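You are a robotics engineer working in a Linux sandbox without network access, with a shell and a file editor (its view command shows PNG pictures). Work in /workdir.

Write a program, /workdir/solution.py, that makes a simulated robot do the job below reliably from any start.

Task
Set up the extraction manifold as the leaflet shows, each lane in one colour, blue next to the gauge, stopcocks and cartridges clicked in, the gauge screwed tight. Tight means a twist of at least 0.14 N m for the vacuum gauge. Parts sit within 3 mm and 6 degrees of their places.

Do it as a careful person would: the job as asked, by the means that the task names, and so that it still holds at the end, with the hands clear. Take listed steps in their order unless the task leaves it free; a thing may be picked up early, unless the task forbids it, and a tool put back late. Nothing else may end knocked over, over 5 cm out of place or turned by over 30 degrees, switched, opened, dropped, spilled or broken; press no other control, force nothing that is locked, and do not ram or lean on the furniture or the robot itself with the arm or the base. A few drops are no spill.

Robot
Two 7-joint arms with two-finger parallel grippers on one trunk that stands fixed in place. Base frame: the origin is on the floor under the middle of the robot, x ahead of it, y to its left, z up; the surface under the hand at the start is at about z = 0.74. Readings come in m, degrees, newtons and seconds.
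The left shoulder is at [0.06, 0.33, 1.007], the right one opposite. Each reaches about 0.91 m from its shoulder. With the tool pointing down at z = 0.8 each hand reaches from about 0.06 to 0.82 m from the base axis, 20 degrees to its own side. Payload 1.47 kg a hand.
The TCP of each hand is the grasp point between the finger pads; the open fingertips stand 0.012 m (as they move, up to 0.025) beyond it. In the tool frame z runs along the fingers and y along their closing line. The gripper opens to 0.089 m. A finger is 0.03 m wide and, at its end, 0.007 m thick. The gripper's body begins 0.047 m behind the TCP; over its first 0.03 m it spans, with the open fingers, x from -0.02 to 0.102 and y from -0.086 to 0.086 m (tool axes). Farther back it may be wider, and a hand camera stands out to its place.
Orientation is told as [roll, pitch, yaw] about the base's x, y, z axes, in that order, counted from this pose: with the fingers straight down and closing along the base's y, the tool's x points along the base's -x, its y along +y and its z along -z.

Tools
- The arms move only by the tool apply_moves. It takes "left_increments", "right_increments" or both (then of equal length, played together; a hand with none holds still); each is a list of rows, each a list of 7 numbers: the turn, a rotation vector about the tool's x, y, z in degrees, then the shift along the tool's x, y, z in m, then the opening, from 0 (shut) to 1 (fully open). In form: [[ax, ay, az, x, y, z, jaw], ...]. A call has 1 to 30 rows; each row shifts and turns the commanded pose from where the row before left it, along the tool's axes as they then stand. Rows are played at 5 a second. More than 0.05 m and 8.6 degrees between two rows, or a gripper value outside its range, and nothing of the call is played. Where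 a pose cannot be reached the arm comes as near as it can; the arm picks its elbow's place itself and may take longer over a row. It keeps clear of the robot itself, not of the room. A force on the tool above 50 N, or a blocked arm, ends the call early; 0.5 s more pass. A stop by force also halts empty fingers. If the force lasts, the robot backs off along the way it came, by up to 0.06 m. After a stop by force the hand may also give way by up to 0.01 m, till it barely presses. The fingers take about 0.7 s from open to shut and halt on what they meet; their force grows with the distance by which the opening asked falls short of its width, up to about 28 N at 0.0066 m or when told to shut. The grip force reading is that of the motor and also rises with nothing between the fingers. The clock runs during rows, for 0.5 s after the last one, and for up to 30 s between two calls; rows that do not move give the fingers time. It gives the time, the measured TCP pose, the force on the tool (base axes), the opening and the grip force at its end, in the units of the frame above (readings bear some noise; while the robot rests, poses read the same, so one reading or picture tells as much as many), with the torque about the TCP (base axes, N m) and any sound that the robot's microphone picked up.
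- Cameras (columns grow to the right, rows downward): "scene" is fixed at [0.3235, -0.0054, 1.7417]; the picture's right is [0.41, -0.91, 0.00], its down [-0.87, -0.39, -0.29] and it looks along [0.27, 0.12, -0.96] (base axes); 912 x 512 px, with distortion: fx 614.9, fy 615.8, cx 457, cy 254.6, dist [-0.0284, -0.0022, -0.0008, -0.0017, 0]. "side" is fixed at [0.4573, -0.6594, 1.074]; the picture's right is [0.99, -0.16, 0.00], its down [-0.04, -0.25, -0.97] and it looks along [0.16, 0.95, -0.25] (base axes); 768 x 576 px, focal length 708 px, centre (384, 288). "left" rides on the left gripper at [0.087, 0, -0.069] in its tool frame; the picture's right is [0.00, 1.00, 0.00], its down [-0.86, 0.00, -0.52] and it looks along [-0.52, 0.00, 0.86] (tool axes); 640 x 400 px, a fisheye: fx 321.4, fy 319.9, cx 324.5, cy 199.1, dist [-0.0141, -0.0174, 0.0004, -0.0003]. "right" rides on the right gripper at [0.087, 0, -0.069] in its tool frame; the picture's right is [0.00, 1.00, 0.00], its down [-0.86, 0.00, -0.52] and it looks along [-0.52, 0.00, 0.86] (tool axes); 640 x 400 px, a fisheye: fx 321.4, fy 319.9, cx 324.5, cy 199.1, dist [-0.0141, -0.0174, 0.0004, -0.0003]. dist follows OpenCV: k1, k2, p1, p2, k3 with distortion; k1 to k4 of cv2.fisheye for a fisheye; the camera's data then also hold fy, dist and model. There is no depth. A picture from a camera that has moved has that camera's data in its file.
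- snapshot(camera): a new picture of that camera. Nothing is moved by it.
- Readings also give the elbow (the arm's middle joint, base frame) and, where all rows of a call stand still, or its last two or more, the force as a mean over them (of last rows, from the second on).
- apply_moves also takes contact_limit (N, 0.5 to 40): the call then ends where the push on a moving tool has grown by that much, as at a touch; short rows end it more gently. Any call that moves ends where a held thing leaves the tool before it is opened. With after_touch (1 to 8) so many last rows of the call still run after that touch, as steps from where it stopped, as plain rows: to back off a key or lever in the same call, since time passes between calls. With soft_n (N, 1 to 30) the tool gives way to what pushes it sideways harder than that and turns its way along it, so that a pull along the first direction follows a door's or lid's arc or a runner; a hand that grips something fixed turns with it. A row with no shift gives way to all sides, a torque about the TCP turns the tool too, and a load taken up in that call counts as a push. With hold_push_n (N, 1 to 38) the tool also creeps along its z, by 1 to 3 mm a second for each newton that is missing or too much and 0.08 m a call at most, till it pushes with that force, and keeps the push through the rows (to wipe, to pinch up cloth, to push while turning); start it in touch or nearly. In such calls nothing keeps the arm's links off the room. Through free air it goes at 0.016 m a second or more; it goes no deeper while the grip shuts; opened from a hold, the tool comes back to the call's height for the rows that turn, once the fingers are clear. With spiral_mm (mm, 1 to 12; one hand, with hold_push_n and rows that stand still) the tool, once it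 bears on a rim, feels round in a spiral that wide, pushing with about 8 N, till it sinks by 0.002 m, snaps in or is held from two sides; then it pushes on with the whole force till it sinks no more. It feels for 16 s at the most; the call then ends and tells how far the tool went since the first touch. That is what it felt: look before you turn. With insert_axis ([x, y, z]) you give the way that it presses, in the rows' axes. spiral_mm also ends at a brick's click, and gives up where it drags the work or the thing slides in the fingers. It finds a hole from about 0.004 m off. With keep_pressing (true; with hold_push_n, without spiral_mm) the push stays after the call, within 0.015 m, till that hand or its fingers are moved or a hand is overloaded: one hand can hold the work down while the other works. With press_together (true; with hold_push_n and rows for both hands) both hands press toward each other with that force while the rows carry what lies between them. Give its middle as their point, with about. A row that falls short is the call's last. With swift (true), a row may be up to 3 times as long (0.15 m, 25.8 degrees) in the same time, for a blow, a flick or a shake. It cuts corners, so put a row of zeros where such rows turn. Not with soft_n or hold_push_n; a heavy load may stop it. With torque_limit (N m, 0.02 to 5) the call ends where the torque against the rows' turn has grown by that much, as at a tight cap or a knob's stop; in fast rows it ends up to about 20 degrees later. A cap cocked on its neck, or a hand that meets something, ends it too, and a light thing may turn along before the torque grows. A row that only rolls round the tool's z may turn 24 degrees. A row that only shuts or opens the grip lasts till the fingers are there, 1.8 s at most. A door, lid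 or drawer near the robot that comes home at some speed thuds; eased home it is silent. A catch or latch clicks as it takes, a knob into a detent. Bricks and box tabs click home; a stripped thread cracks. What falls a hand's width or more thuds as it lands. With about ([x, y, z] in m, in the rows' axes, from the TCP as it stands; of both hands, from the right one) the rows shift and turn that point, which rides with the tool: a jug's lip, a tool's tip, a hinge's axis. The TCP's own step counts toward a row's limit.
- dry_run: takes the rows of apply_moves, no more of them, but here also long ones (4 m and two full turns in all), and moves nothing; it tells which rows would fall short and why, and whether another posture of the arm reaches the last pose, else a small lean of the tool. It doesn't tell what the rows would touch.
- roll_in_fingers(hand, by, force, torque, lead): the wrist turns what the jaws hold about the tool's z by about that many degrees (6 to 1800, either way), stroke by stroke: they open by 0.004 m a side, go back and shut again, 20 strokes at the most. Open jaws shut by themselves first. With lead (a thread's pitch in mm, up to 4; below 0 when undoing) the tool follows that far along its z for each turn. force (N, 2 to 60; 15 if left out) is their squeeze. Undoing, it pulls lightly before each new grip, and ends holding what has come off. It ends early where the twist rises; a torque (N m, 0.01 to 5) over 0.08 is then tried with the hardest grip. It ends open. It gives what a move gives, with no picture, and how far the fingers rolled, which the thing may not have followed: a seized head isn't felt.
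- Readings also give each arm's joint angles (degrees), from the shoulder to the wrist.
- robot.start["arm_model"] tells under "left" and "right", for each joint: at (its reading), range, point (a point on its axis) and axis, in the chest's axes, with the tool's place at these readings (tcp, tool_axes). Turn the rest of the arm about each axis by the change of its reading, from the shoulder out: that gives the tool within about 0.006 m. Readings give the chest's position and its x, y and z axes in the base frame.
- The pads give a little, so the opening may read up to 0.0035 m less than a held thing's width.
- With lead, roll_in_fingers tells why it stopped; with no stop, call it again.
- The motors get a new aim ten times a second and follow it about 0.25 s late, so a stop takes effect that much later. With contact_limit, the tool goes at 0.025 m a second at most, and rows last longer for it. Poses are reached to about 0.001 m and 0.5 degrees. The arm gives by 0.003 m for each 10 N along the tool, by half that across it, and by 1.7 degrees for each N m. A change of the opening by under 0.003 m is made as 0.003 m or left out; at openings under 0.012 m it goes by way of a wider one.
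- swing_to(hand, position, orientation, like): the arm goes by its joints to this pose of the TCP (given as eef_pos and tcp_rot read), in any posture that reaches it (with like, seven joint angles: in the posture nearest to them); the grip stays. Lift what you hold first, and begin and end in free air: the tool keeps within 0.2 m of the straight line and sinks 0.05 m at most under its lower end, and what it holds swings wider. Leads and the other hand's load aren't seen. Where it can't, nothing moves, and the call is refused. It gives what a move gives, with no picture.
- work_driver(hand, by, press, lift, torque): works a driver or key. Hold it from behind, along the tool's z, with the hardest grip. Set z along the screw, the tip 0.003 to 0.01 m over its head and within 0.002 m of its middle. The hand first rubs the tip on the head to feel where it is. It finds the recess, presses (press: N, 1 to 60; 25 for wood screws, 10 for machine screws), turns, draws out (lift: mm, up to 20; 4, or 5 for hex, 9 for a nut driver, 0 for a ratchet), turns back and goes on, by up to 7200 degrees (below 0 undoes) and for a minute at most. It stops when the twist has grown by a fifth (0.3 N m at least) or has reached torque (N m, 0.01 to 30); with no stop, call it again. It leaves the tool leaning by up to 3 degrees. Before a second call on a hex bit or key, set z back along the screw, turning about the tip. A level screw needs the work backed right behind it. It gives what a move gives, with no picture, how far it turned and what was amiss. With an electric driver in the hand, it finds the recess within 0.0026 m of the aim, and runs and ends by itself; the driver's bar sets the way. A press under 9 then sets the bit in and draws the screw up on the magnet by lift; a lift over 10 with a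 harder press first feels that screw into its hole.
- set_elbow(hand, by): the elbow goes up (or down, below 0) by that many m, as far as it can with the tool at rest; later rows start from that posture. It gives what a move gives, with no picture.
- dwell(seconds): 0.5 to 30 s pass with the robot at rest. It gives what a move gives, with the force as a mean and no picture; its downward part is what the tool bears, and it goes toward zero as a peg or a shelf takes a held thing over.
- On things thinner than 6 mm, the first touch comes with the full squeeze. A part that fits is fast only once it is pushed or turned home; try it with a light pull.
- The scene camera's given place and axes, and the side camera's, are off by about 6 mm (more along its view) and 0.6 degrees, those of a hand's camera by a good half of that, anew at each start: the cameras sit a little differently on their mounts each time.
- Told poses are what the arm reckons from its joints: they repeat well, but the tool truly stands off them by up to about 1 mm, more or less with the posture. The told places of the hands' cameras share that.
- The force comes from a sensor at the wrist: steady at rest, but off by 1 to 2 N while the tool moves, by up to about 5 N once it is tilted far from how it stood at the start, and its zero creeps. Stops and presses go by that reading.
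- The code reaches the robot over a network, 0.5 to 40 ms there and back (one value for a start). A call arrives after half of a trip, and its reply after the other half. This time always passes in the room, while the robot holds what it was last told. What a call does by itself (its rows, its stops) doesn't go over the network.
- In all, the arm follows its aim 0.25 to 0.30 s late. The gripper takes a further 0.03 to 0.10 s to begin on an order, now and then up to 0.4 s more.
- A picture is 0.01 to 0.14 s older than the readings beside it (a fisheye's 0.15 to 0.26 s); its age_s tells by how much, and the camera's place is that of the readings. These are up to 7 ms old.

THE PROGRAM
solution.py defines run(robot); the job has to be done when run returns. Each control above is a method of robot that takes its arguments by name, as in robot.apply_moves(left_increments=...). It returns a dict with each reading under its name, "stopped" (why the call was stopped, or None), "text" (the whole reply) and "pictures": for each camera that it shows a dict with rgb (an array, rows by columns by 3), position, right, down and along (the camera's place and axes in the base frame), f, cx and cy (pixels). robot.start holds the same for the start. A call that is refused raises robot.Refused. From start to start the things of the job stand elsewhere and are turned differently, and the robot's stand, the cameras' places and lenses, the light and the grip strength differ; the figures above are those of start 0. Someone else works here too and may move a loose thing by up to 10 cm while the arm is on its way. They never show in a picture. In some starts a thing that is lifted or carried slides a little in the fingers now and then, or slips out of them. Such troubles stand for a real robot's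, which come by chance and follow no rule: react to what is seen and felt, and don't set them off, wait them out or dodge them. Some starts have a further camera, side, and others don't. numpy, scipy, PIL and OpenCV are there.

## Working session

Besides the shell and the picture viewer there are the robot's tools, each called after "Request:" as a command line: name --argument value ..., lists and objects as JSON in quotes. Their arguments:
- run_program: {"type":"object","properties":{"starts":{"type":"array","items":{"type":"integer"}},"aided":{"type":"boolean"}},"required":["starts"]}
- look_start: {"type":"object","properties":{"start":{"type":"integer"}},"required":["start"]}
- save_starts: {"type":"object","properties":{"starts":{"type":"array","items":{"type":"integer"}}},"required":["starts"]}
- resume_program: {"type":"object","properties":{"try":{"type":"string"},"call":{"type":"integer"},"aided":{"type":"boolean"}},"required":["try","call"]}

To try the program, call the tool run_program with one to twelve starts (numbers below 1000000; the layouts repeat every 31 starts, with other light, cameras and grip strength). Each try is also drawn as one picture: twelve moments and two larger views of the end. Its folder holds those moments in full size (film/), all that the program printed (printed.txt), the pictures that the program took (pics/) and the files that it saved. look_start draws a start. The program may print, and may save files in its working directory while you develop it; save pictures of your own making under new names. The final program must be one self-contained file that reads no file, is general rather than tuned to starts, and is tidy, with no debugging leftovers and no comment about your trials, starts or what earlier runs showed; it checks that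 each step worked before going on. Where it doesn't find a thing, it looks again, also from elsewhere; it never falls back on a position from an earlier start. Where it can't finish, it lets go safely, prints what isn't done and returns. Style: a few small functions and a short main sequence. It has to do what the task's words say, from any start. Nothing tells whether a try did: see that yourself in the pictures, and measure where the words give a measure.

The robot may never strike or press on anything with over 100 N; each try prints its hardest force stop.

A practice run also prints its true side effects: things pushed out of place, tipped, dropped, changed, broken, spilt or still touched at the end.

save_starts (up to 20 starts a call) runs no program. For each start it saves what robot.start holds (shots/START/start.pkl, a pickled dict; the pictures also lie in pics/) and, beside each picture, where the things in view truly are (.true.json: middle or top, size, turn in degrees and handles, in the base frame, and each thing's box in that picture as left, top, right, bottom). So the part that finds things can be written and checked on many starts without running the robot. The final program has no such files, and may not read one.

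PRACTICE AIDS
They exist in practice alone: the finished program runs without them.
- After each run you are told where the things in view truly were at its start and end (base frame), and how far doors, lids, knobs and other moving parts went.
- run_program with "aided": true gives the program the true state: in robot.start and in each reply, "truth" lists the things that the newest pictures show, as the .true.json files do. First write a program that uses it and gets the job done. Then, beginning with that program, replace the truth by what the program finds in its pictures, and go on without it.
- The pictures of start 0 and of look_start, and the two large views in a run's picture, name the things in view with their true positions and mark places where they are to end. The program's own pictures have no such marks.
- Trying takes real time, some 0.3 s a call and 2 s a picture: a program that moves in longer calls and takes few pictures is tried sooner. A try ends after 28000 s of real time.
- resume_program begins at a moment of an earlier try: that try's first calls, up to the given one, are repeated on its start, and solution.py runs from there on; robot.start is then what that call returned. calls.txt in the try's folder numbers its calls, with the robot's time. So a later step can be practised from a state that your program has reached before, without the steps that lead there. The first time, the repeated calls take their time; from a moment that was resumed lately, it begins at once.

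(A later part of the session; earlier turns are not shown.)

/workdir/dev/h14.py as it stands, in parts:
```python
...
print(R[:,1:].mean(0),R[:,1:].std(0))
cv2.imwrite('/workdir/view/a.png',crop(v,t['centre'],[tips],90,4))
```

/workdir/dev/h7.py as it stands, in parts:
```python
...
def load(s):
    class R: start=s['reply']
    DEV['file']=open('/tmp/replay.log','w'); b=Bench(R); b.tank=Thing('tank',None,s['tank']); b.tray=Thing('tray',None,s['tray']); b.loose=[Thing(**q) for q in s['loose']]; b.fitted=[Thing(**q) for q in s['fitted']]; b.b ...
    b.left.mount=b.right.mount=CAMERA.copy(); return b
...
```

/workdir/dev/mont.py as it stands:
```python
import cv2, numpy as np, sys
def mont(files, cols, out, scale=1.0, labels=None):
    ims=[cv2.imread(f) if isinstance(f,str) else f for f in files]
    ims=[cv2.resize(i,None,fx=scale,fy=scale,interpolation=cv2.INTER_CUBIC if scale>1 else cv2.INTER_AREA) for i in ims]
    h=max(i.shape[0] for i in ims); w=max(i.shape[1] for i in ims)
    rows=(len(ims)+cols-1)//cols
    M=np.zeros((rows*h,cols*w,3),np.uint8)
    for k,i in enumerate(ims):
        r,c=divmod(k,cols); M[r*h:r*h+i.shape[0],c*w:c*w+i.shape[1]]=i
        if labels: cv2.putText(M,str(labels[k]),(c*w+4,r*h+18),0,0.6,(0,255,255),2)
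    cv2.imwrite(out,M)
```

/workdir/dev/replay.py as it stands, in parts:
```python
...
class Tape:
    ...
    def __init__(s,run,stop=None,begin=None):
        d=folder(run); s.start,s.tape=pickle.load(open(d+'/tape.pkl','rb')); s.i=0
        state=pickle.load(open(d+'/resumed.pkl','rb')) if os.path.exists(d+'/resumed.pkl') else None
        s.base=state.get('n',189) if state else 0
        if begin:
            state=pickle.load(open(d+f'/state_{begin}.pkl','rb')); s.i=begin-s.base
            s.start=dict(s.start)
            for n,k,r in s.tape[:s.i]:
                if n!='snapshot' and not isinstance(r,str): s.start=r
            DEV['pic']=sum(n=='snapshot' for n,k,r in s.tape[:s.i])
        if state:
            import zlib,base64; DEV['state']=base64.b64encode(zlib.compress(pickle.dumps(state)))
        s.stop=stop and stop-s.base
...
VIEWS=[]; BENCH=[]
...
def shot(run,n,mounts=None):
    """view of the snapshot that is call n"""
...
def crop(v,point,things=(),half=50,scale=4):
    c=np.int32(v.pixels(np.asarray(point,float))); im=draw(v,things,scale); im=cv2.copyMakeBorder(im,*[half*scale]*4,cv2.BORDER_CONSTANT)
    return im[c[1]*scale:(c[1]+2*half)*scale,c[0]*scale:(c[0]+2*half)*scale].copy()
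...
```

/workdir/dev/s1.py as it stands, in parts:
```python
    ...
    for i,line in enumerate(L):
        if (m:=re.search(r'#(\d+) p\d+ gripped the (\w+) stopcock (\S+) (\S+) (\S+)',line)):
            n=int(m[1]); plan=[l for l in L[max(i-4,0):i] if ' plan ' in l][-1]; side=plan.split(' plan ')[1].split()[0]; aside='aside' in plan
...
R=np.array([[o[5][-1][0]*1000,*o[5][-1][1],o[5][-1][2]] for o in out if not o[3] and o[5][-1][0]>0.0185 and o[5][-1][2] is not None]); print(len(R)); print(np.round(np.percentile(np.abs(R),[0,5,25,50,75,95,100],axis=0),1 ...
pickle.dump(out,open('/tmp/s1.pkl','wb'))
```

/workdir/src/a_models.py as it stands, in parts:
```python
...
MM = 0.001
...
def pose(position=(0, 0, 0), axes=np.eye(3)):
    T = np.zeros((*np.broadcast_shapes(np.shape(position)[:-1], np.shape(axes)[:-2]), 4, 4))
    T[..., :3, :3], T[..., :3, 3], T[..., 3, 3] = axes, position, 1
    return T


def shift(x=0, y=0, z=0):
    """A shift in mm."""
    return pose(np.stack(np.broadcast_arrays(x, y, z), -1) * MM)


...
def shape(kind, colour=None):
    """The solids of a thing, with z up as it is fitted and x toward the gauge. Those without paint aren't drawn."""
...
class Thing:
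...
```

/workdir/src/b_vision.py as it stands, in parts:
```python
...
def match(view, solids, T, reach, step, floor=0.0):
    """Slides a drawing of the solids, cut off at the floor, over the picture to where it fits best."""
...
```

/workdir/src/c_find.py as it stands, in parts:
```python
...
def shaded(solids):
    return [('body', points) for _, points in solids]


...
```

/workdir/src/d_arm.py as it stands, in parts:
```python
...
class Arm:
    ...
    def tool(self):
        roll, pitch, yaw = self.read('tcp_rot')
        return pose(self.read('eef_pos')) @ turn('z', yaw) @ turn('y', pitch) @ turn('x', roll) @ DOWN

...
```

```bash
cd /workdir/dev; cat > s2.py <<'E'
from replay import *
out=pickle.load(open('/tmp/s1.pkl','rb')); ims=[]; keep=[]
for run,n,colour,aside,pw,rows in out:
    if aside or rows[-1][0]>0.0185 or rows[-1][2] is None: continue
    t=Tape(run); k=[i+1+t.base for i,x in enumerate(t.tape) if x[0]=='snapshot' and i+1+t.base>n][0]
    v=shot(run,k); VIEWS.clear(); c,rel=rows[-1][1],rows[-1][2]
    w=[r[0] for r in rows if r[4]<k][-1]
    print(run,k,'width at picture',round(w,4),[round(r[0]*1000) for r in rows],end=' ')
    if w>0.0185: print(); continue
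    sign=-np.sign(c[0]); truez=c[2]-3.35*np.cos(np.radians(rel))
    base=pose(np.array([-sign*17.5,0,18.9])*MM,np.array([[0,0,1],[0,-sign,0],[sign,0,0]]).T)
    opts=[Thing('stopcock',colour,shift(z=z)@base,0,tw) for z in np.arange(-9,9.1) for tw in (0,180)]
    ms=[match(v,o.solids,v.tool@o.pose,0.6*MM,0.4*MM) for o in opts]; j=np.argmax([m.weight for m in ms]); j2=np.argmax([m.score for m in ms])
    print('true',round(truez,1),round(rel),'x',round(abs(c[0])-9,1),'found',round(opts[j].pose[2,3]/MM,1),opts[j].twist,round(ms[j].score,2),'| by score',round(opts[j2].pose[2,3]/MM,1),opts[j2].twist)
    ims.append(crop(v,v.tool[:3,3]+v.tool[:3,2]*0.019,[replace(opts[j],pose=v.tool@opts[j].pose)],55,3))
mont(ims,5,'/workdir/view/a.png',0.9)
E
python3 s2.py
```

```text
030_start85 364 width at picture 0.0128 [13, 13, 13, 13, 13, 13, 13, 13, 13] true 18.6 -172 x -0.6 found 23.9 180 0.28 | by score 16.9 0
030_start86 387 width at picture 0.0128 [13, 13, 13, 13, 13, 13, 13, 13, 13] true 18.1 170 x -0.8 found 18.9 180 0.3 | by score 18.9 0
031_start80 501 width at picture 0.0123 [20, 20, 12, 12, 12, 12, 12, 12, 12] true 25.5 -22 x -0.2 found 27.9 180 0.34 | by score 27.9 0
031_start80 621 width at picture 0.0129 [13, 13, 13, 13, 13, 13, 13, 13, 13, 13, 13] true 17.5 175 x -0.1 found 18.9 0 0.5 | by score 18.9 0
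033_start104 286 width at picture 0.0128 [13, 13, 13, 13, 13, 13, 13, 13, 13] true 18.9 -169 x -0.9 found 17.9 0 0.47 | by score 17.9 0
036_start100 342 width at picture 0.0163 [16, 16, 16, 16, 16, 16, 16, 16, 16] true 19.6 -54 x -0.7 found 17.9 0 0.33 | by score 17.9 0
037_start114 352 width at picture 0.0129 [13, 13, 13, 13, 13, 13, 13, 13, 13] true 18.5 167 x 0.8 found 17.9 180 0.27 | by score 19.9 0
037_start114 401 width at picture 0.0125 [20, 20, 20, 12, 12, 12, 12, 12, 12, 12] true 14.8 12 x 1.1 found 10.9 0 0.24 | by score 10.9 0
037_start116 303 width at picture 0.0129 [13, 13, 13, 13, 13, 13, 13, 13, 13, 13] true 20.0 -169 x -0.9 found 18.9 0 0.34 | by score 19.9 0
037_start117 375 width at picture 0.0129 [13, 13, 13, 13, 13, 13, 13, 13, 13] true 18.1 169 x -0.2 found 17.9 180 0.39 | by score 17.9 0
039_start130 307 width at picture 0.0129 [13, 13, 13, 13, 13, 13, 13, 13, 13, 13] true 11.5 7 x -1.4 found 13.9 0 0.51 | by score 13.9 0
039_start134 233 width at picture 0.0129 [20, 20, 20, 13, 13, 13, 13, 13, 13] true 19.8 17 x 0.3 found 16.9 0 0.18 | by score 16.9 0
039_start135 298 width at picture 0.0128 [13, 13, 13, 13, 13, 13, 13, 13] true 17.8 171 x 0.2 found 18.9 180 0.56 | by score 18.9 0
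```

View /workdir/view/a.png

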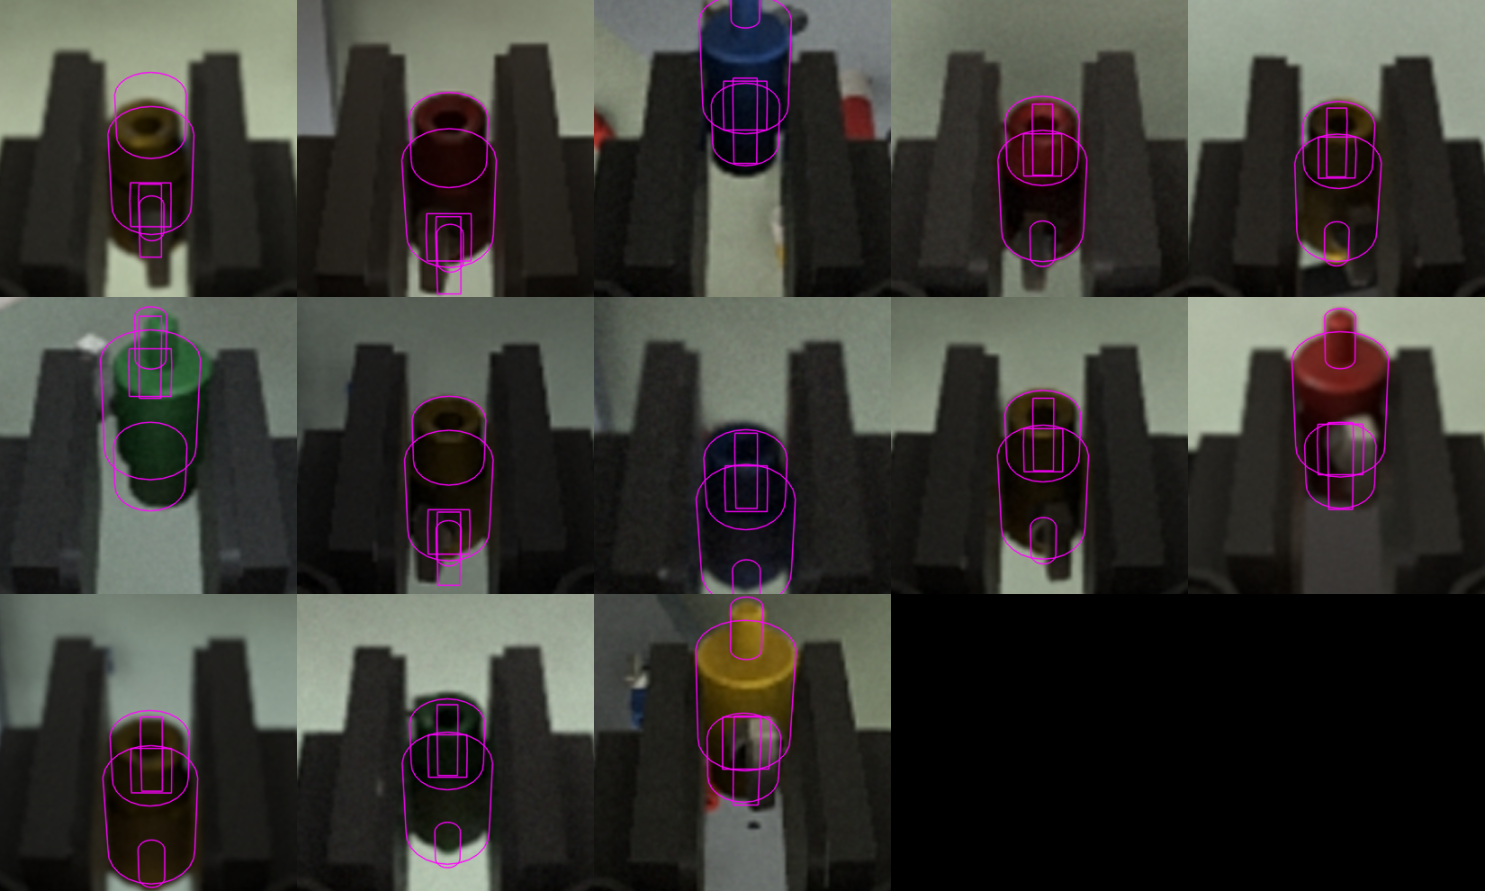

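```bash
cd /workdir/dev; cat > s3.py <<'E'
from replay import *
out=pickle.load(open('/tmp/s1.pkl','rb')); res=[]
for run,n,colour,aside,pw,rows in out:
    if aside or rows[-1][0]>0.0185 or rows[-1][2] is None: continue
    t=Tape(run); k=[i+1+t.base for i,x in enumerate(t.tape) if x[0]=='snapshot' and i+1+t.base>n][0]
    v=shot(run,k); VIEWS.clear(); c,rel=rows[-1][1],rows[-1][2]
    sign=-np.sign(c[0]); truez=c[2]-3.35*np.cos(np.radians(rel))
    base=pose(np.array([-sign*17.5,0,18.9])*MM,np.array([[0,0,1],[0,-sign,0],[sign,0,0]]).T)
    zs=np.arange(-9,9.1); body=shape('stopcock',colour)
    W=[]
    for z in zs:
        T=v.tool@shift(z=z)@base
        W.append([match(v,body,T,0.1*MM,0.4*MM).weight,match(v,[('dark',p) for _,p in body],T,0.1*MM,0.4*MM).weight,match(v,shaded(body),T,0.1*MM,0.4*MM).weight,
          match(v,body+[('dark',p*[1.01,1.01,1]) for _,p in body[:0]],T,0.1*MM,0.4*MM).score])
    W=np.array(W); r=[18.9+zs[np.argmax(w)]-truez for w in (W[:,0],W[:,1],W[:,2],W[:,0]+W[:,1],W[:,0]+W[:,2],W[:,0]+W[:,1]+W[:,2])]
    print(run,round(truez,1),np.round(r,1),W.max(0).round(3)); res.append(r)
print(np.mean(res,0),np.std(res,0))
E
python3 s3.py
```

```text
030_start85 18.6 [-1.7  0.3  0.3 -1.7 -1.7  0.3] [0.057 0.035 0.009 0.301]
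030_start86 18.1 [-0.2  1.8  1.8  1.8 -0.2  1.8] [0.071 0.05  0.012 0.352]
031_start80 25.5 [-0.6  0.4  0.4  0.4  0.4  0.4] [0.088 0.084 0.022 0.408]
031_start80 17.5 [0.4 1.4 1.4 0.4 0.4 0.4] [0.056 0.038 0.01  0.48 ]
033_start104 18.9 [-1. -8. -2. -1. -1. -1.] [0.069 0.043 0.012 0.38 ]
036_start100 19.6 [-3.7 -1.7  8.3 -3.7 -3.7 -3.7] [0.037 0.005 0.004 0.191]
037_start114 18.5 [0.4 0.4 0.4 0.4 0.4 0.4] [0.059 0.031 0.009 0.325]
037_start114 14.8 [-3.9 -0.9 -0.9 -3.9 -3.9  0.1] [0.053 0.07  0.011 0.235]
037_start116 20.0 [-1.1  0.9  0.9 -1.1 -1.1  0.9] [0.062 0.045 0.012 0.328]
037_start117 18.1 [-1.2 -1.2 -1.2 -1.2 -1.2 -1.2] [0.077 0.041 0.011 0.418]
039_start130 11.5 [2.4 1.4 1.4 1.4 2.4 1.4] [0.104 0.055 0.016 0.506]
039_start134 19.8 [-8.9  0.1  0.1  0.1 -2.9  0.1] [0.03  0.044 0.008 0.15 ]
039_start135 17.8 [ 0.1  2.1 -0.9  0.1  0.1  0.1] [ 0.1   -0.018  0.008  0.523]
[-1.472 -0.242  0.758 -0.626 -0.934 -0.011] [2.683 2.49  2.424 1.661 1.731 1.319]
```

```bash
cd /workdir; ls; wc -l src/*.py; cat src/g_task.py
```

```text
backup
dev
pics
runs
shots
solution.py
src
start0
view
  179 src/a_models.py
  181 src/b_vision.py
  150 src/c_find.py
  166 src/d_arm.py
  189 src/e_plan.py
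  251 src/f_bench.py
  530 src/g_task.py
 1646 total


# ---------------------------------------------------------------- picking up and putting down

def seats(bench, thing):
    """The poses in which a thing may be fitted, and their costs. A tube may be left to slide down the last bit."""
    spins = np.zeros(1) if thing.kind in PLATES else np.arange(0, 360, 5 if thing.lying else 15)
    spins, short = grid(spins, [0, 15] if thing.kind == 'tube' else [0])
    costs = short / 3 + (0 if thing.twist is None else np.abs(wrap(spins + thing.twist - HANDLES)) / 60)
    return bench.tank.pose @ seat(thing.kind, thing.colour) @ shift(z=short) @ turn('z', spins), costs


def clearings(bench, arm, thing, reserved=()):
    """The poses in which a thing may be put down on a free part of the bench, and their costs."""
    relief = Relief(bench.backdrop, [t for t in (bench.tray, bench.tank, *bench.loose, *reserved) if t is not thing])
    yaws = np.arange(0, 360, 20)
    if thing.kind in PLATES:
        return pose(free_spot(relief, [arm], thing.middle, 115)) @ turn('z', yaws), 0
    spot = free_spot(relief, bench.hands(arm), thing.middle, 55)
    yaw, roll = grid(yaws, [0] if thing.lying else np.arange(0, 360, 15))
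    lying = pose([*spot[:2], 0]) @ turn('z', yaw) @ laid(thing.kind, TABLE) @ shift(z=-KINDS[thing.kind].top / 2)
    heading, tilt = (yaw + 180, 60) if thing.kind == 'tube' else (yaw, 0)  # a tube has to be gripped from its open end
    regrasp = [effort(hand, aimed(spot + [0, 0, 0.026], heading, tilt), 0.03, relief) for hand in bench.hands(arm)]
    poses, costs = lying @ turn('z', roll), np.abs(wrap(heading)) / 60 + np.min(regrasp, 0)
    if thing.kind == 'gauge':  # if there is no room to tip it onto its side, it is moved as it is
        underneath = pose([*thing.middle[:2], level_under(thing.middle, bench.supports())])
        unchanged = pose(spot) @ turn('z', yaws) @ inv(underneath) @ thing.pose
        return np.vstack([poses, unchanged]), np.r_[costs, np.full(len(yaws), 15)]
    return poses, costs


def plan_for(bench, arm, thing, reserved):
    """An arm and a grasp for a thing. If it is in the way or can't be fitted with any grasp, also where it is to go."""
    relief, options = bench.relief([thing]), []
    for aside, (extra, hand) in itertools.product((False, True), zip((0, 5), bench.hands(arm))):
        extra += REGRASP * (aside and not reserved)
        allowed = not (thing.kind == 'gauge' and thing.upright) if aside else not reserved
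        if allowed and all(extra < plan.cost for _, plan, _ in options):
            goals = clearings(bench, hand, thing, reserved) if aside else seats(bench, thing)
            plan = choose_grasp(hand, thing, goals, relief, not aside)
            options.append((hand, plan._replace(cost=plan.cost + extra), goals if aside else None))
    return min(options, key=lambda option: option[1].cost)


def draw_tray(bench, arm, way):
    """Presses on the tray with shut fingers, draws it a short way along the bench, and looks it over anew."""
    before, relief = bench.tray.pose, bench.relief([bench.tray])
    x, y, heading = grid(np.arange(-100, 101, 10), np.arange(-40, 41, 10), range(0, 360, 30))
    tools = aimed((before @ shift(x, y, 22))[:, :3, 3] + [0, 0, fingertip(0)], heading)
    lever = np.abs(np.cross(tools[:, :3, 3] - before[:3, 3], way / norm(way))[:, 2])
    cost = effort(arm, tools, 0, relief) + effort(arm, pose(way) @ tools, 0, Relief(bench.backdrop, bench.manifold()))
    tool = tools[np.argmin(cost + detour(arm, tools) + 200 * lever)]
    if np.isinf(cost.min()):
        raise Trouble('there is no room for the fingers on the tray')
    hover(bench, arm, Plan(tool, 0, 0, 0))
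    arm.move(shift(z=-3) @ tool, step=0.005, contact_limit=3)
    log('on tray', (arm.tool - tool)[:3, 3] / MM, way, carry(inv(before), tool[:3, 3]))  #dev
    if arm.tool[2, 3] < tool[2, 3] + 3 * MM:
        arm.rest(3, hold_push_n=8, keep_pressing=True)
        arm.move(pose(way) @ arm.tool, step=0.003, hold_push_n=8)
    rise(arm, relief)
    bench.survey()
    bench.sweep(arm)
    bench.tray_drawn += (bench.tray.pose - before)[:3, 3]
    log('tray drawn', bench.tray_drawn, bearing(bench.tray.pose[:3, 0]) - bearing(before[:3, 0]))  #dev


def make_room(bench, arm, thing, reserved):
    """Draws the tray aside, or moves a neighbour, if that makes a part much easier to grip. Returns whether it did."""
    def meets(one, things, margin=3, backdrop=0 * bench.backdrop):
        return Relief(backdrop, things).above(footprint(one), margin).min() < -5 * MM

    def cost_with(tray, others):
        trial = copy.copy(bench)
        trial.tray, trial.loose = tray, others
        may_lean = bench.fumbled == str(thing) and thing.lying and meets(thing, [tray, *others], 9)
        return plan_for(trial, arm, thing, reserved)[1].cost + 2 * REGRASP * may_lean

    others = [t for t in bench.loose if t is not thing]
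    options = [(cost_with(bench.tray, others), None)]
    stowed = [t for t in others if level_under(t.middle, [bench.tray]) > TABLE]
    beside = [t for t in others if t not in stowed]
    fixed = [thing, *bench.manifold(), *(t for t in beside if t.kind not in PARTS)]
    lengths = (0.02, 0.036) if level_under(thing.middle, [bench.tray]) == TABLE else ()
    for angle, length in itertools.product(range(0, 360, 45), lengths):
        way = length * rotation('z', angle + bearing(bench.tray.pose[:3, 0]))[:, 0]
        tray, *riding = [replace(t, pose=pose(way) @ t.pose) for t in (bench.tray, *stowed)]
        if norm(bench.tray_drawn + way) < 0.038 and not meets(tray, fixed, 3, bench.backdrop):
            extra = 8 + 100 * length + sum((2 if t.lying else 20) * meets(tray, [t]) for t in beside)
            options.append((cost_with(tray, riding + beside) + extra, functools.partial(draw_tray, bench, arm, way)))
    for other in others:
        if other.kind in PARTS and apart(other.middle, thing.middle) < 0.1 and not reserved:
            extra = REGRASP + plan_for(bench, arm, other, [thing])[1].cost
            options.append((cost_with(bench.tray, [t for t in others if t is not other]) + extra,
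                            functools.partial(pick, bench, arm, other.kind, other.colour, [thing])))
    _, remedy = min(options, key=lambda option: option[0])
    log('make room', thing, options[0][0], _, remedy and remedy.args[2:4], len(options), check=thing)  #dev
    bench.fumbled = None
    if remedy:
        remedy()
    return bool(remedy)


def hover(bench, arm, plan):
    bench.use(arm).gap = plan.gap
    relief, points = bench.relief(), np.vstack([arm.points, hand_points(round(plan.gap, 3))])
    travel(arm, relief.lifted(plan.tool[None], points, 0.05)[0], relief)


def grip(bench, arm, thing, plan):
    """Comes down on a thing, grips it, and lifts it clear."""
    relief, touch = bench.relief([thing]), thing.lying and plan.gap < 0.04
    arm.gap, bench.fumbled = plan.gap, str(thing)
    arm.missed.append(plan.tool)
    arm.move(pose([0, 0, arm.tool[2, 3] - plan.tool[2, 3]]) @ plan.tool)
    arm.move(shift(z=-2 if touch else 0.5) @ plan.tool, step=0.005, contact_limit=2.5 if touch else 4)
    log('descended', (arm.tool - plan.tool)[:3, 3] / MM, arm.reply['stopped'])  #dev
    if arm.tool[2, 3] > plan.tool[2, 3] + 3 * MM:
        raise Trouble(f'the fingers met something on their way to {thing}')
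    if arm.grip(0) < min(KINDS[thing.kind].width * MM, plan.width) - 4.5 * MM:
        raise Trouble(f'the fingers missed {thing}')
    log('gripped', thing, float(arm.read('grip_width')), plan.width, plan.gap)  #dev
    bench.loose.remove(thing)
    bench.fumbled, arm.missed = None, []
    held = inv(arm.tool) @ thing.pose
    held[1, 3] = (inv(plan.tool) @ thing.pose)[1, 3]  # the fingers centre it
    arm.load, arm.taken = replace(thing, pose=held), plan
    rise(arm, relief)
    if thing.kind == 'stopcock' and thing.lying and arm.read('grip_width') < 0.016 < plan.width:
        held[1, 3], arm.load.twist = 0, 180  # the squeeze has rolled its handle upward
        arm.taken = plan._replace(width=0.013)
    log('lifted', float(arm.read('grip_width')), check=replace(arm.load, pose=arm.tool @ held))  #dev


def put_down(bench, arm, tool):
    """Lowers the load to a tool pose, or until it rests, and lets go."""
    relief = bench.relief()
    travel(arm, relief.lifted(tool[None], arm.points)[0], relief)
    arm.move(shift(z=-20) @ tool, step=0.005, contact_limit=3)
    bench.loose.append(replace(arm.load, pose=tool @ arm.load.pose))
    log('put down', (arm.tool - tool)[:3, 3] / MM, check=bench.loose[-1])  #dev
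    let_go(bench, arm)


def let_go(bench, arm):
    """Opens the fingers a little and draws the hand up."""
    if arm.gap == 0:
        width = max(arm.read('grip_width') + MM, arm.taken.width if arm.load else 0.013)
        arm.load = None
        arm.grip(width + RELEASE)
    rise(arm, bench.relief())


def pick(bench, arm, kind, colour, reserved=()):
    """Looks at a thing from close above and picks it up. Returns the arm that holds it, or None if it was set aside."""
    for looks in range(8):
        thing = bench.find(arm, kind, colour)
        arm, plan, goals = plan_for(bench, arm, thing, reserved)
        awkward = kind in PARTS and (plan.cost > REGRASP or bench.fumbled == str(thing))
        if awkward and looks and make_room(bench, arm, thing, reserved):
            continue
        if np.isinf(plan.cost) or awkward and not looks:
            log('awkward', thing, plan.cost, check=thing)  #dev
            sides = np.abs(wrap(np.arange(0, 360, 15) - 90 * looks)) / 20
            bench.confirm(bench.look_at(bench.use(arm), thing.middle, costs=sides), thing)
            continue
        hover(bench, arm, plan)
        hidden = bench.relief([thing]).hides(thing.middle, arm.tool[None])[0]
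        seen = bench.confirm(arm.look(), thing)
        log('hover', thing, plan.cost, hidden, seen and (seen.score, (seen.middle - thing.middle) / MM, seen.twist), check=seen)  #dev
        if hidden and not seen:
            bench.loose.append(seen := thing)
        if not seen:
            continue
        hand, closer, goals = plan_for(bench, arm, seen, reserved)
        if np.isinf(closer.cost):
            continue
        log('plan', hand.name, closer.cost, 'aside' if goals else 'direct', closer.gap, closer.tool[:3, 0].round(1), closer.tool[:3, 2].round(1))  #dev
        way = inv(plan.tool) @ closer.tool
        if hand is not arm or norm(way[:3, 3]) > 0.025 or np.trace(way[:3, :3]) < 2.7:
            if looks < 2 or apart(seen.middle, thing.middle) > 5 * MM:
                continue
            hover(bench, hand, closer)
        grip(bench, hand, seen, closer)
        if not goals:
            return hand
        return put_down(bench, hand, placing(hand, hand.load.pose, closer.width, goals, bench.relief())[0])
    raise Trouble(f'{Thing(kind, colour)} could not be picked up')


def take(bench, arm, thing):
    """Picks a thing up with a grip that lets it be fitted. Returns the arm that holds it."""
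    for _ in range(5):
        if hand := pick(bench, arm, thing.kind, thing.colour):
            return hand
    raise Trouble(f'there is no good grip for {thing}')


# ---------------------------------------------------------------- fitting

def seat_pose(bench, arm):
    """The easiest tool pose with which the load sits in its seat."""
    tool, cost = placing(arm, arm.load.pose, arm.taken.width, seats(bench, arm.load), bench.relief())
    if np.isinf(cost):
        raise Trouble(f'the seat of {arm.load} cannot be reached')
    return tool


def check_hold(arm, view):
    """Measures how the rack or the lid hangs in the fingers. One that has slid has to be gripped anew."""
    T = arm.tool @ arm.load.pose
    seen, _, agreeing = adjust(sightings(view, lanes_of(arm.load.kind), T, 0.015), T, 5 * MM)
    log('in hand', agreeing, (inv(T) @ seen)[:3, 3] / MM, wrap(bearing(seen[:3, 0]) - bearing(T[:3, 0])))  #dev
    if agreeing > 1:
        arm.load.pose = inv(arm.tool) @ seen
        if apart(seen[:3, 3], T[:3, 3]) > 2.5 * MM or abs(wrap(bearing(seen[:3, 0]) - bearing(T[:3, 0]))) > 2:
            raise Trouble(f'{arm.load} has slid in the fingers')


def lower(arm, tool, entry, spiral):
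    """Lowers the load into its seat with a light push, feeling for the hole if it meets the rim. True if it is in."""
    def short():
        log('  lower', (arm.tool - tool)[:3, 3] / MM, arm.reply['stopped'], arm.read('ft_force'), arm.heard, check=replace(arm.load, pose=arm.tool @ arm.load.pose))  #dev
        return (arm.tool[2, 3] - tool[2, 3]) / MM

    def push(force):
        arm.move(shift(z=-6) @ tool, step=0.002 if entry < 20 else 0.004, contact_limit=force)
        return short()

    arm.rest(1)
    arm.move(shift(z=entry + 7) @ tool, step=0.005, contact_limit=4)
    touch, slack = push(4), max(4.5, entry / 4)
    if touch < 2.5 or push(9) < max(slack, min(touch - 1.5, 7)):
        return True
    if spiral:
        arm.rest(hold_push_n=8, spiral_mm=spiral, insert_axis=(-arm.tool[2, :3]).tolist())
    return short() < slack + 0.5 or 'snap' in arm.heard


def insert(bench, arm):
    """Carries the load to the manifold and sets it into its seat."""
    thing, large = arm.load, arm.load.kind in PLATES
    by_rim = thing.kind == 'cartridge' and thing.pose[2, 2] < -0.7  # held so, it would creep in the fingers in a spiral
    bench.left.heard = bench.right.heard = ''
    for radius in (2.5, 4.5):
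        view = bench.measure(arm, thing.kind, posture(arm.side, seat_pose(bench, arm)[None])[0][0])
        if large:
            check_hold(arm, view)
        tool, relief = seat_pose(bench, arm), bench.relief()
        travel(arm, relief.lifted(tool[None], arm.points)[0], relief)
        for sideways in (0, 1.8, -1.8) if by_rim else (0,):
            if lower(arm, tool @ shift(y=sideways), KINDS[thing.kind].entry, 0 if large or by_rim else radius):
                return
        rise(arm, relief)
    raise Trouble(f'{thing} does not go into its seat')


def click(bench, arm):
    """Presses the gripped part home. Returns whether it has been heard to click."""
    for force in (24, 32):
        arm.move(shift(z=-force / 2) @ arm.tool, step=0.001, contact_limit=force)
        log('press', arm.tool[:3, 3], arm.reply['stopped'], arm.read('ft_force'), arm.heard)  #dev
        if 'snap' in bench.left.heard + bench.right.heard:
            return True


def regrip(bench, arm, depth, headings, spins=0, costs=0):
    """Grips the thing fitted last from above, so that it can be turned by a spin. Returns which way it took."""
    thing = bench.manifold()[-1]
    width = KINDS[thing.kind].width * MM
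    gap = width + RELEASE + 0.004 * (thing.kind == 'cartridge')
    start = aimed(thing.at(KINDS[thing.kind].top - depth + fingertip(width) / MM), headings)
    end = start @ turn('z', -spins)
    relief = Relief(bench.backdrop, bench.manifold()[:-1])
    winding = np.abs(posture(arm.side, end)[0] - posture(arm.side, start)[0]).max(-1) > np.abs(spins) + 20
    costs = costs + effort(arm, start, gap, relief) + effort(arm, end, gap, relief)
    k = np.argmin(costs + 50 * winding + detour(arm, start))
    arm.gap = gap
    travel(arm, shift(z=depth + 20) @ start[k], bench.relief())
    arm.rest(1)
    arm.move(start[k], step=0.005, contact_limit=4)
    if arm.tool[2, 3] > start[k, 2, 3] + 4 * MM or not -0.003 < arm.grip(0) - width < 0.005:
        raise Trouble(f'the fingers missed {thing}')
    return k


def trim_handle(arm, stopcock, heading):
    """Turns the gripped stopcock the last bit, by how its handle shows between the fingers. True if it is done."""
    view, facing = arm.look(), bearing(arm.tool[:3, 0])
    T = flat(*arm.tool[:2, 3], stopcock.pose[2, 3], facing)
    lever = match(view, [('light', carry(T, HANDLE[1][1]))], np.eye(4), 5 * MM, 0.2 * MM)
    goal = heading - np.degrees(np.arcsin(lever.pose[:3, 3] @ T[:3, 1] / 0.012))
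    log('gripped look', lever.score, wrap(goal - heading), wrap(facing - goal))  #dev
    if lever.score > 0.47:
        arm.move(arm.tool @ turn('z', wrap(facing - goal)))
        log('trimmed', wrap(bearing(arm.tool[:3, 0]) - goal), check=replace(stopcock, twist=HANDLES))  #dev
        return abs(wrap(bearing(arm.tool[:3, 0]) - goal)) < 2


def turn_handle(bench, arm, thing):
    """Turns a stopcock that rests in its port till its handle points to the front. Ends with it gripped."""
    for turns in range(6):
        view = bench.inspect(arm, thing, [thing.twist], 0.6)  # the grip will tell for sure
        if not view:
            raise Trouble(f'{thing} does not stand in its port')
        yaw, stopcock = bearing(bench.tank.pose[:3, 0]), bench.manifold()[-1]
        under = moved(inv(seat('stopcock', thing.colour)), bench.stack(thing.colour)[:1])
        twist, facing = find_handle(view, stopcock, under), bearing(arm.tool[:3, 0]) - yaw
        log('handle', thing.twist, twist, facing, check=(seen := replace(stopcock, twist=twist)))  #dev
        if abs(wrap(twist - facing)) > 50:
            thing.twist = facing + 100
            continue
        off = wrap(HANDLES - twist)
        skew, spin = grid([0, -10, 10, 180], [off, off / 2])
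        k = regrip(bench, arm, 16, yaw + twist + skew, spin, np.minimum(np.abs(skew) / 10, 12) + 20 * (spin != off))
        log('turn', skew[k], spin[k], float(arm.read('grip_width')), check=seen)  #dev
        arm.move(arm.tool @ turn('z', -spin[k]))
        thing.twist = twist + spin[k]
        if spin[k] == off and (trim_handle(arm, stopcock, yaw + HANDLES) or turns > 2 and abs(off) < 5):
            return
        let_go(bench, arm)
    raise Trouble(f'the handle of {thing} could not be turned')


def tighten(arm):
    """Screws the gripped gauge on. Returns whether it got tight."""
    arm.load, arm.gap = None, 0.05
    for _ in range(4):
        stopped = arm.call('roll_in_fingers', hand=arm.name, by=720, force=25, torque=0.2, lead=1.0)
        log('roll', stopped, arm.tool[:3, 3])  #dev
        if stopped:
            return 'torque asked' in stopped


def fasten(bench, arm, thing):
    """Screws or clicks a thing home that rests in its seat, and lets go of it."""
    if thing.kind == 'stopcock' or thing.kind == 'gauge' and arm.tool[2, 2] > -0.99:
        let_go(bench, arm)
    if thing.kind == 'stopcock':
        turn_handle(bench, arm, thing)
    elif thing.kind in ('gauge', 'cartridge') and not arm.load:
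        regrip(bench, arm, 16, np.arange(0, 360, 15))
    if thing.kind == 'gauge' and not tighten(arm) or thing.kind in ('stopcock', 'cartridge') and not click(bench, arm):
        raise Trouble(f'{thing} does not hold fast')
    let_go(bench, arm)


def fit(bench, thing, again):
    """Fetches a thing, fits it, and looks whether it is in place."""
    arm = bench.use(bench.left if thing.kind in PLATES else bench.right)
    if not (again and bench.inspect(arm, thing)):
        below = Thing('stopcock', thing.colour, twist=HANDLES)
        if again and thing.kind == 'cartridge' and not bench.inspect(arm, below):
            fit(bench, below, False)
        arm = take(bench, arm, thing)
        insert(bench, arm)
        if thing.kind == 'stopcock':
            thing.twist = bearing((inv(bench.tank.pose) @ arm.tool @ arm.load.pose)[:3, 0]) + (arm.load.twist or 0)
        bench.fitted.append(replace(thing, pose=seat(thing.kind, thing.colour)))
    fasten(bench, arm, thing)
    if not bench.inspect(arm, thing, [HANDLES] if thing.kind == 'stopcock' else (-90, 90)):
        raise Trouble(f'{thing} is not in its place')
    log('FITTED', thing, check=bench.manifold()[-1])  #dev


# ---------------------------------------------------------------- moving the tank

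def work_poses(tank):
    """Sets of tool poses of which one each is needed at the tank: upright over both ends, level from both sides."""
    yaw = bearing(tank[:3, 0])
    upright = [aimed(carry(tank, [x, 0, 0.17]), yaw + np.arange(0, 360, 90)) for x in (-0.074, 0.137)]
    level = [aimed(carry(tank, [x, 0, 0.136]), yaw + side + np.arange(-21, 22, 14), 90) @ shift(z=-19)
             for x in (-0.04, 0.04) for side in (-90, 90)]
    return np.array(upright + level)


def tank_route(bench, movable):
    """The cost and the stops of a way, of one or two straight legs, to where the tank is best worked on."""
    T, relief, body = bench.tank.pose, bench.relief([bench.tank, *movable]), outline(bench.tank)
    x, y = grid(np.arange(0.36 - T[0, 3], 0.1, 0.015), np.arange(-0.3, 0.3, 0.015))
    here, ways = np.zeros(3), np.stack([x, y, 0 * x], -1)

    def free(shifts, margin):
        return relief.clearance(pose(shifts) @ T, body, margin) > 0

    def crowding(shifts):
        parts = Relief(bench.backdrop, [t for t in bench.loose if t.kind in PARTS[1:]])
        return sum(parts.clearance(pose(shifts) @ T, body * [1, 1, 0], margin) < 0 for margin in (36, 48, 60, 72))

    def straight(a, b):
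        line = np.linspace(a, b, 25)
        return np.all(free(line, 6) | (norm(line, axis=-1) < 0.012))

    ways = np.vstack([here, ways[free(ways, 9)]])
    tools = pose(ways)[:, None, None] @ work_poses(T)
    strain = np.minimum(*(posture(side, tools.reshape(-1, 4, 4))[1] + 2 * (side > 0) for side in (-1, 1)))
    cost = strain.reshape(tools.shape[:3]).min(-1).clip(0, 20).sum(-1) / 2
    cost += 30 * np.maximum(apart(ways + T[:3, 3], shoulder(-1)) - 0.56, 0) + 2 * ~free(ways, 30) + 2 * crowding(ways)
    cost += 60 * np.maximum(apart(ways + T[:3, 3], shoulder(1)) - 0.6, 0) + 3 * norm(ways, axis=-1) + 3 * ways.any(-1)
    corners = [way for way in ways[1::5] if straight(here, way)]
    for k in np.argsort(cost):
        goal = ways[k]
        for via in [here] + sorted(corners, key=lambda via: norm(via) + norm(goal - via))[:30]:
            if straight(via, goal):
                log('tank goal', len(movable), via, goal + T[:3, 3], cost[k], cost[0])  #dev
                return cost[k], [stop for stop in (via, goal) if stop.any()]


def clear_route(bench):
    """Chooses the tank's way. Where that pays, it sets aside what lies there."""
    lid = [t for t in bench.loose if t.kind == 'lid']
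    choices = [[], lid, lid + [t for t in bench.loose if t.lying]]
    costs, routes = zip(*(tank_route(bench, movable) for movable in choices))
    k = np.argmin(np.add(costs, (0, 4, 12)))
    lane = [replace(bench.tank, pose=pose(way) @ bench.tank.pose)
            for a, b in itertools.pairwise([np.zeros(3), *routes[k]]) for way in np.linspace(a, b, 60)]
    in_the_way = [t for t in choices[k] if Relief(bench.backdrop, lane).above(footprint(t), 9).min() < -0.09]
    for thing in in_the_way:
        pick(bench, bench.left, thing.kind, thing.colour, lane)
    return clear_route(bench) if in_the_way else routes[k]


def bring_near(bench, thing, again):
    """Draws the tank by one of its long walls to where both arms reach it."""
    arm = bench.use(bench.left)
    route = clear_route(bench)
    if not route:
        return
    bench.measure(arm)
    T, relief, gap = bench.tank.pose, bench.relief(), 0.019
    side, heading, tilt = grid([-1, 1], [0, 180], [-20, -10, 0, 10, 20])
    walls = carry(T, np.outer(side, [0, 0.0386, 0]) + [0, 0, 0.085])
    tools = aimed(walls, bearing(T[:3, 0]) + heading, tilt) @ shift(z=-8)
    cost = effort(arm, tools, gap, relief) + sum(posture(arm.side, pose(way) @ tools)[1] for way in route)
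    cost += np.abs(tilt) / 5 + detour(arm, tools) - 3 * side * (T[:3, 1] @ route[0]) / norm(route[0])
    tool, arm.gap = tools[np.argmin(cost)], gap
    travel(arm, relief.lifted(tool[None], arm.points)[0], relief)
    arm.rest(1)
    arm.move(tool, step=0.005, contact_limit=4)
    if arm.tool[2, 3] > tool[2, 3] + 5 * MM or not 0.004 < arm.grip(0) < 0.01:
        raise Trouble('the fingers missed the wall of the tank')
    start = arm.tool
    arm.move(shift(z=5) @ start)  # this takes most of the weight off its feet
    for a, b in itertools.pairwise([np.zeros(3)] + route):
        arm.move(pose(b - a) @ arm.tool, step=0.012)
        log('drag', (arm.tool - pose(b) @ start)[:3, 3] / MM, arm.read('ft_force'), arm.read('grip_width'), arm.reply['stopped'])  #dev
    arm.move(shift(z=-5) @ arm.tool, step=0.002)
    bench.tank.pose = pose((arm.tool - start)[:3, 3] * [1, 1, 0]) @ T
    let_go(bench, arm)
    bench.measure(arm)


# ---------------------------------------------------------------- the job

def get_bearings(bench, thing, again):
    """Finds everything, and measures how the left hand's camera and the scene camera sit."""
    bench.survey()
    rack = bench.find(bench.left, 'rack', None)
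    T = bench.calibrate(bench.left, rack.pose)
    bench.survey()
    if apart(bench.find(bench.left, 'rack', None).middle, rack.middle) > 3 * MM:
        raise Trouble('the rack has been moved meanwhile')
    bench.scene_error = (rack.pose - T)[:3, 3] * [1, 1, 0]
    for known in (bench.tank, bench.tray, *bench.loose):
        known.pose = pose(-bench.scene_error) @ known.pose


def find_small_parts(bench, thing, again):
    """Measures how the right hand's camera sits, and looks over the tray with it."""
    bench.calibrate(bench.use(bench.right), bench.tank.pose @ seat('rack'))
    bench.sweep(bench.right)


def make_safe(bench):
    """Puts down what the hands hold, lets go, and takes the arms out of the way."""
    for arm in (bench.left, bench.right):
        if arm.load:
            rise(arm, bench.relief())
            tool, cost = arm.taken.tool, np.inf
            if arm.load.kind in PARTS:
                goals = clearings(bench, arm, replace(arm.load, pose=tool @ arm.load.pose))
                aside, cost = placing(arm, arm.load.pose, arm.taken.width, goals, bench.relief())
            put_down(bench, arm, aside if cost < 12 else tool)
        let_go(bench, arm)
        bench.park(arm)


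def work(bench, steps):
    """Runs the steps and strikes them off. After trouble it makes all safe, looks anew, and tries again."""
    failures, troubled = Counter(), False
    while steps:
        checkpoint(bench, steps)  #dev
        step, thing = steps[0]
        try:
            if troubled:
                make_safe(bench)
                bench.survey()
            step(bench, thing, failures[thing] > 0)
            troubled, _ = False, steps.pop(0)
        except Exception as trouble:
            print(f'Trouble: {trouble}.')
            log('TROUBLE', trouble, '' if isinstance(trouble, Trouble) else 'CRASH ' + traceback.format_exc())  #dev
            troubled, failures[thing] = True, failures[thing] + 1
            if failures[thing] == 7:
                return
            if failures[thing] == 3 and step is fit:  # others of its kind may be in its way, so they go first
                steps.insert(sum(getattr(other, 'kind', None) == thing.kind for _, other in steps) - 1, steps.pop(0))


def job():
    def each(kind, colours=LANES):
        return [(fit, Thing(kind, colour, twist=HANDLES if kind == 'stopcock' else None)) for colour in colours]

    inner_first = sorted(LANES, key=lambda colour: abs(LANES[colour]))  # there is little room beside the knob
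    return [(get_bearings, 'finding the things'), (fit, Thing('rack')), (bring_near, 'moving the tank'),
            (find_small_parts, 'finding the small parts'), *each('tube'), (fit, Thing('lid')), (fit, Thing('gauge')),
            *each('stopcock', inner_first), *each('cartridge')]


def run(robot):
    bench, steps = Bench(robot), job()
    work(bench, steps)
    if steps:
        print('Gave up. Not fitted:', ', '.join(str(thing) for step, thing in steps if step is fit))
    else:
        print('The manifold is set up.')
    try:
        make_safe(bench)
    except Exception as trouble:
        print(f'The arms stay where they are: {trouble}.')
```

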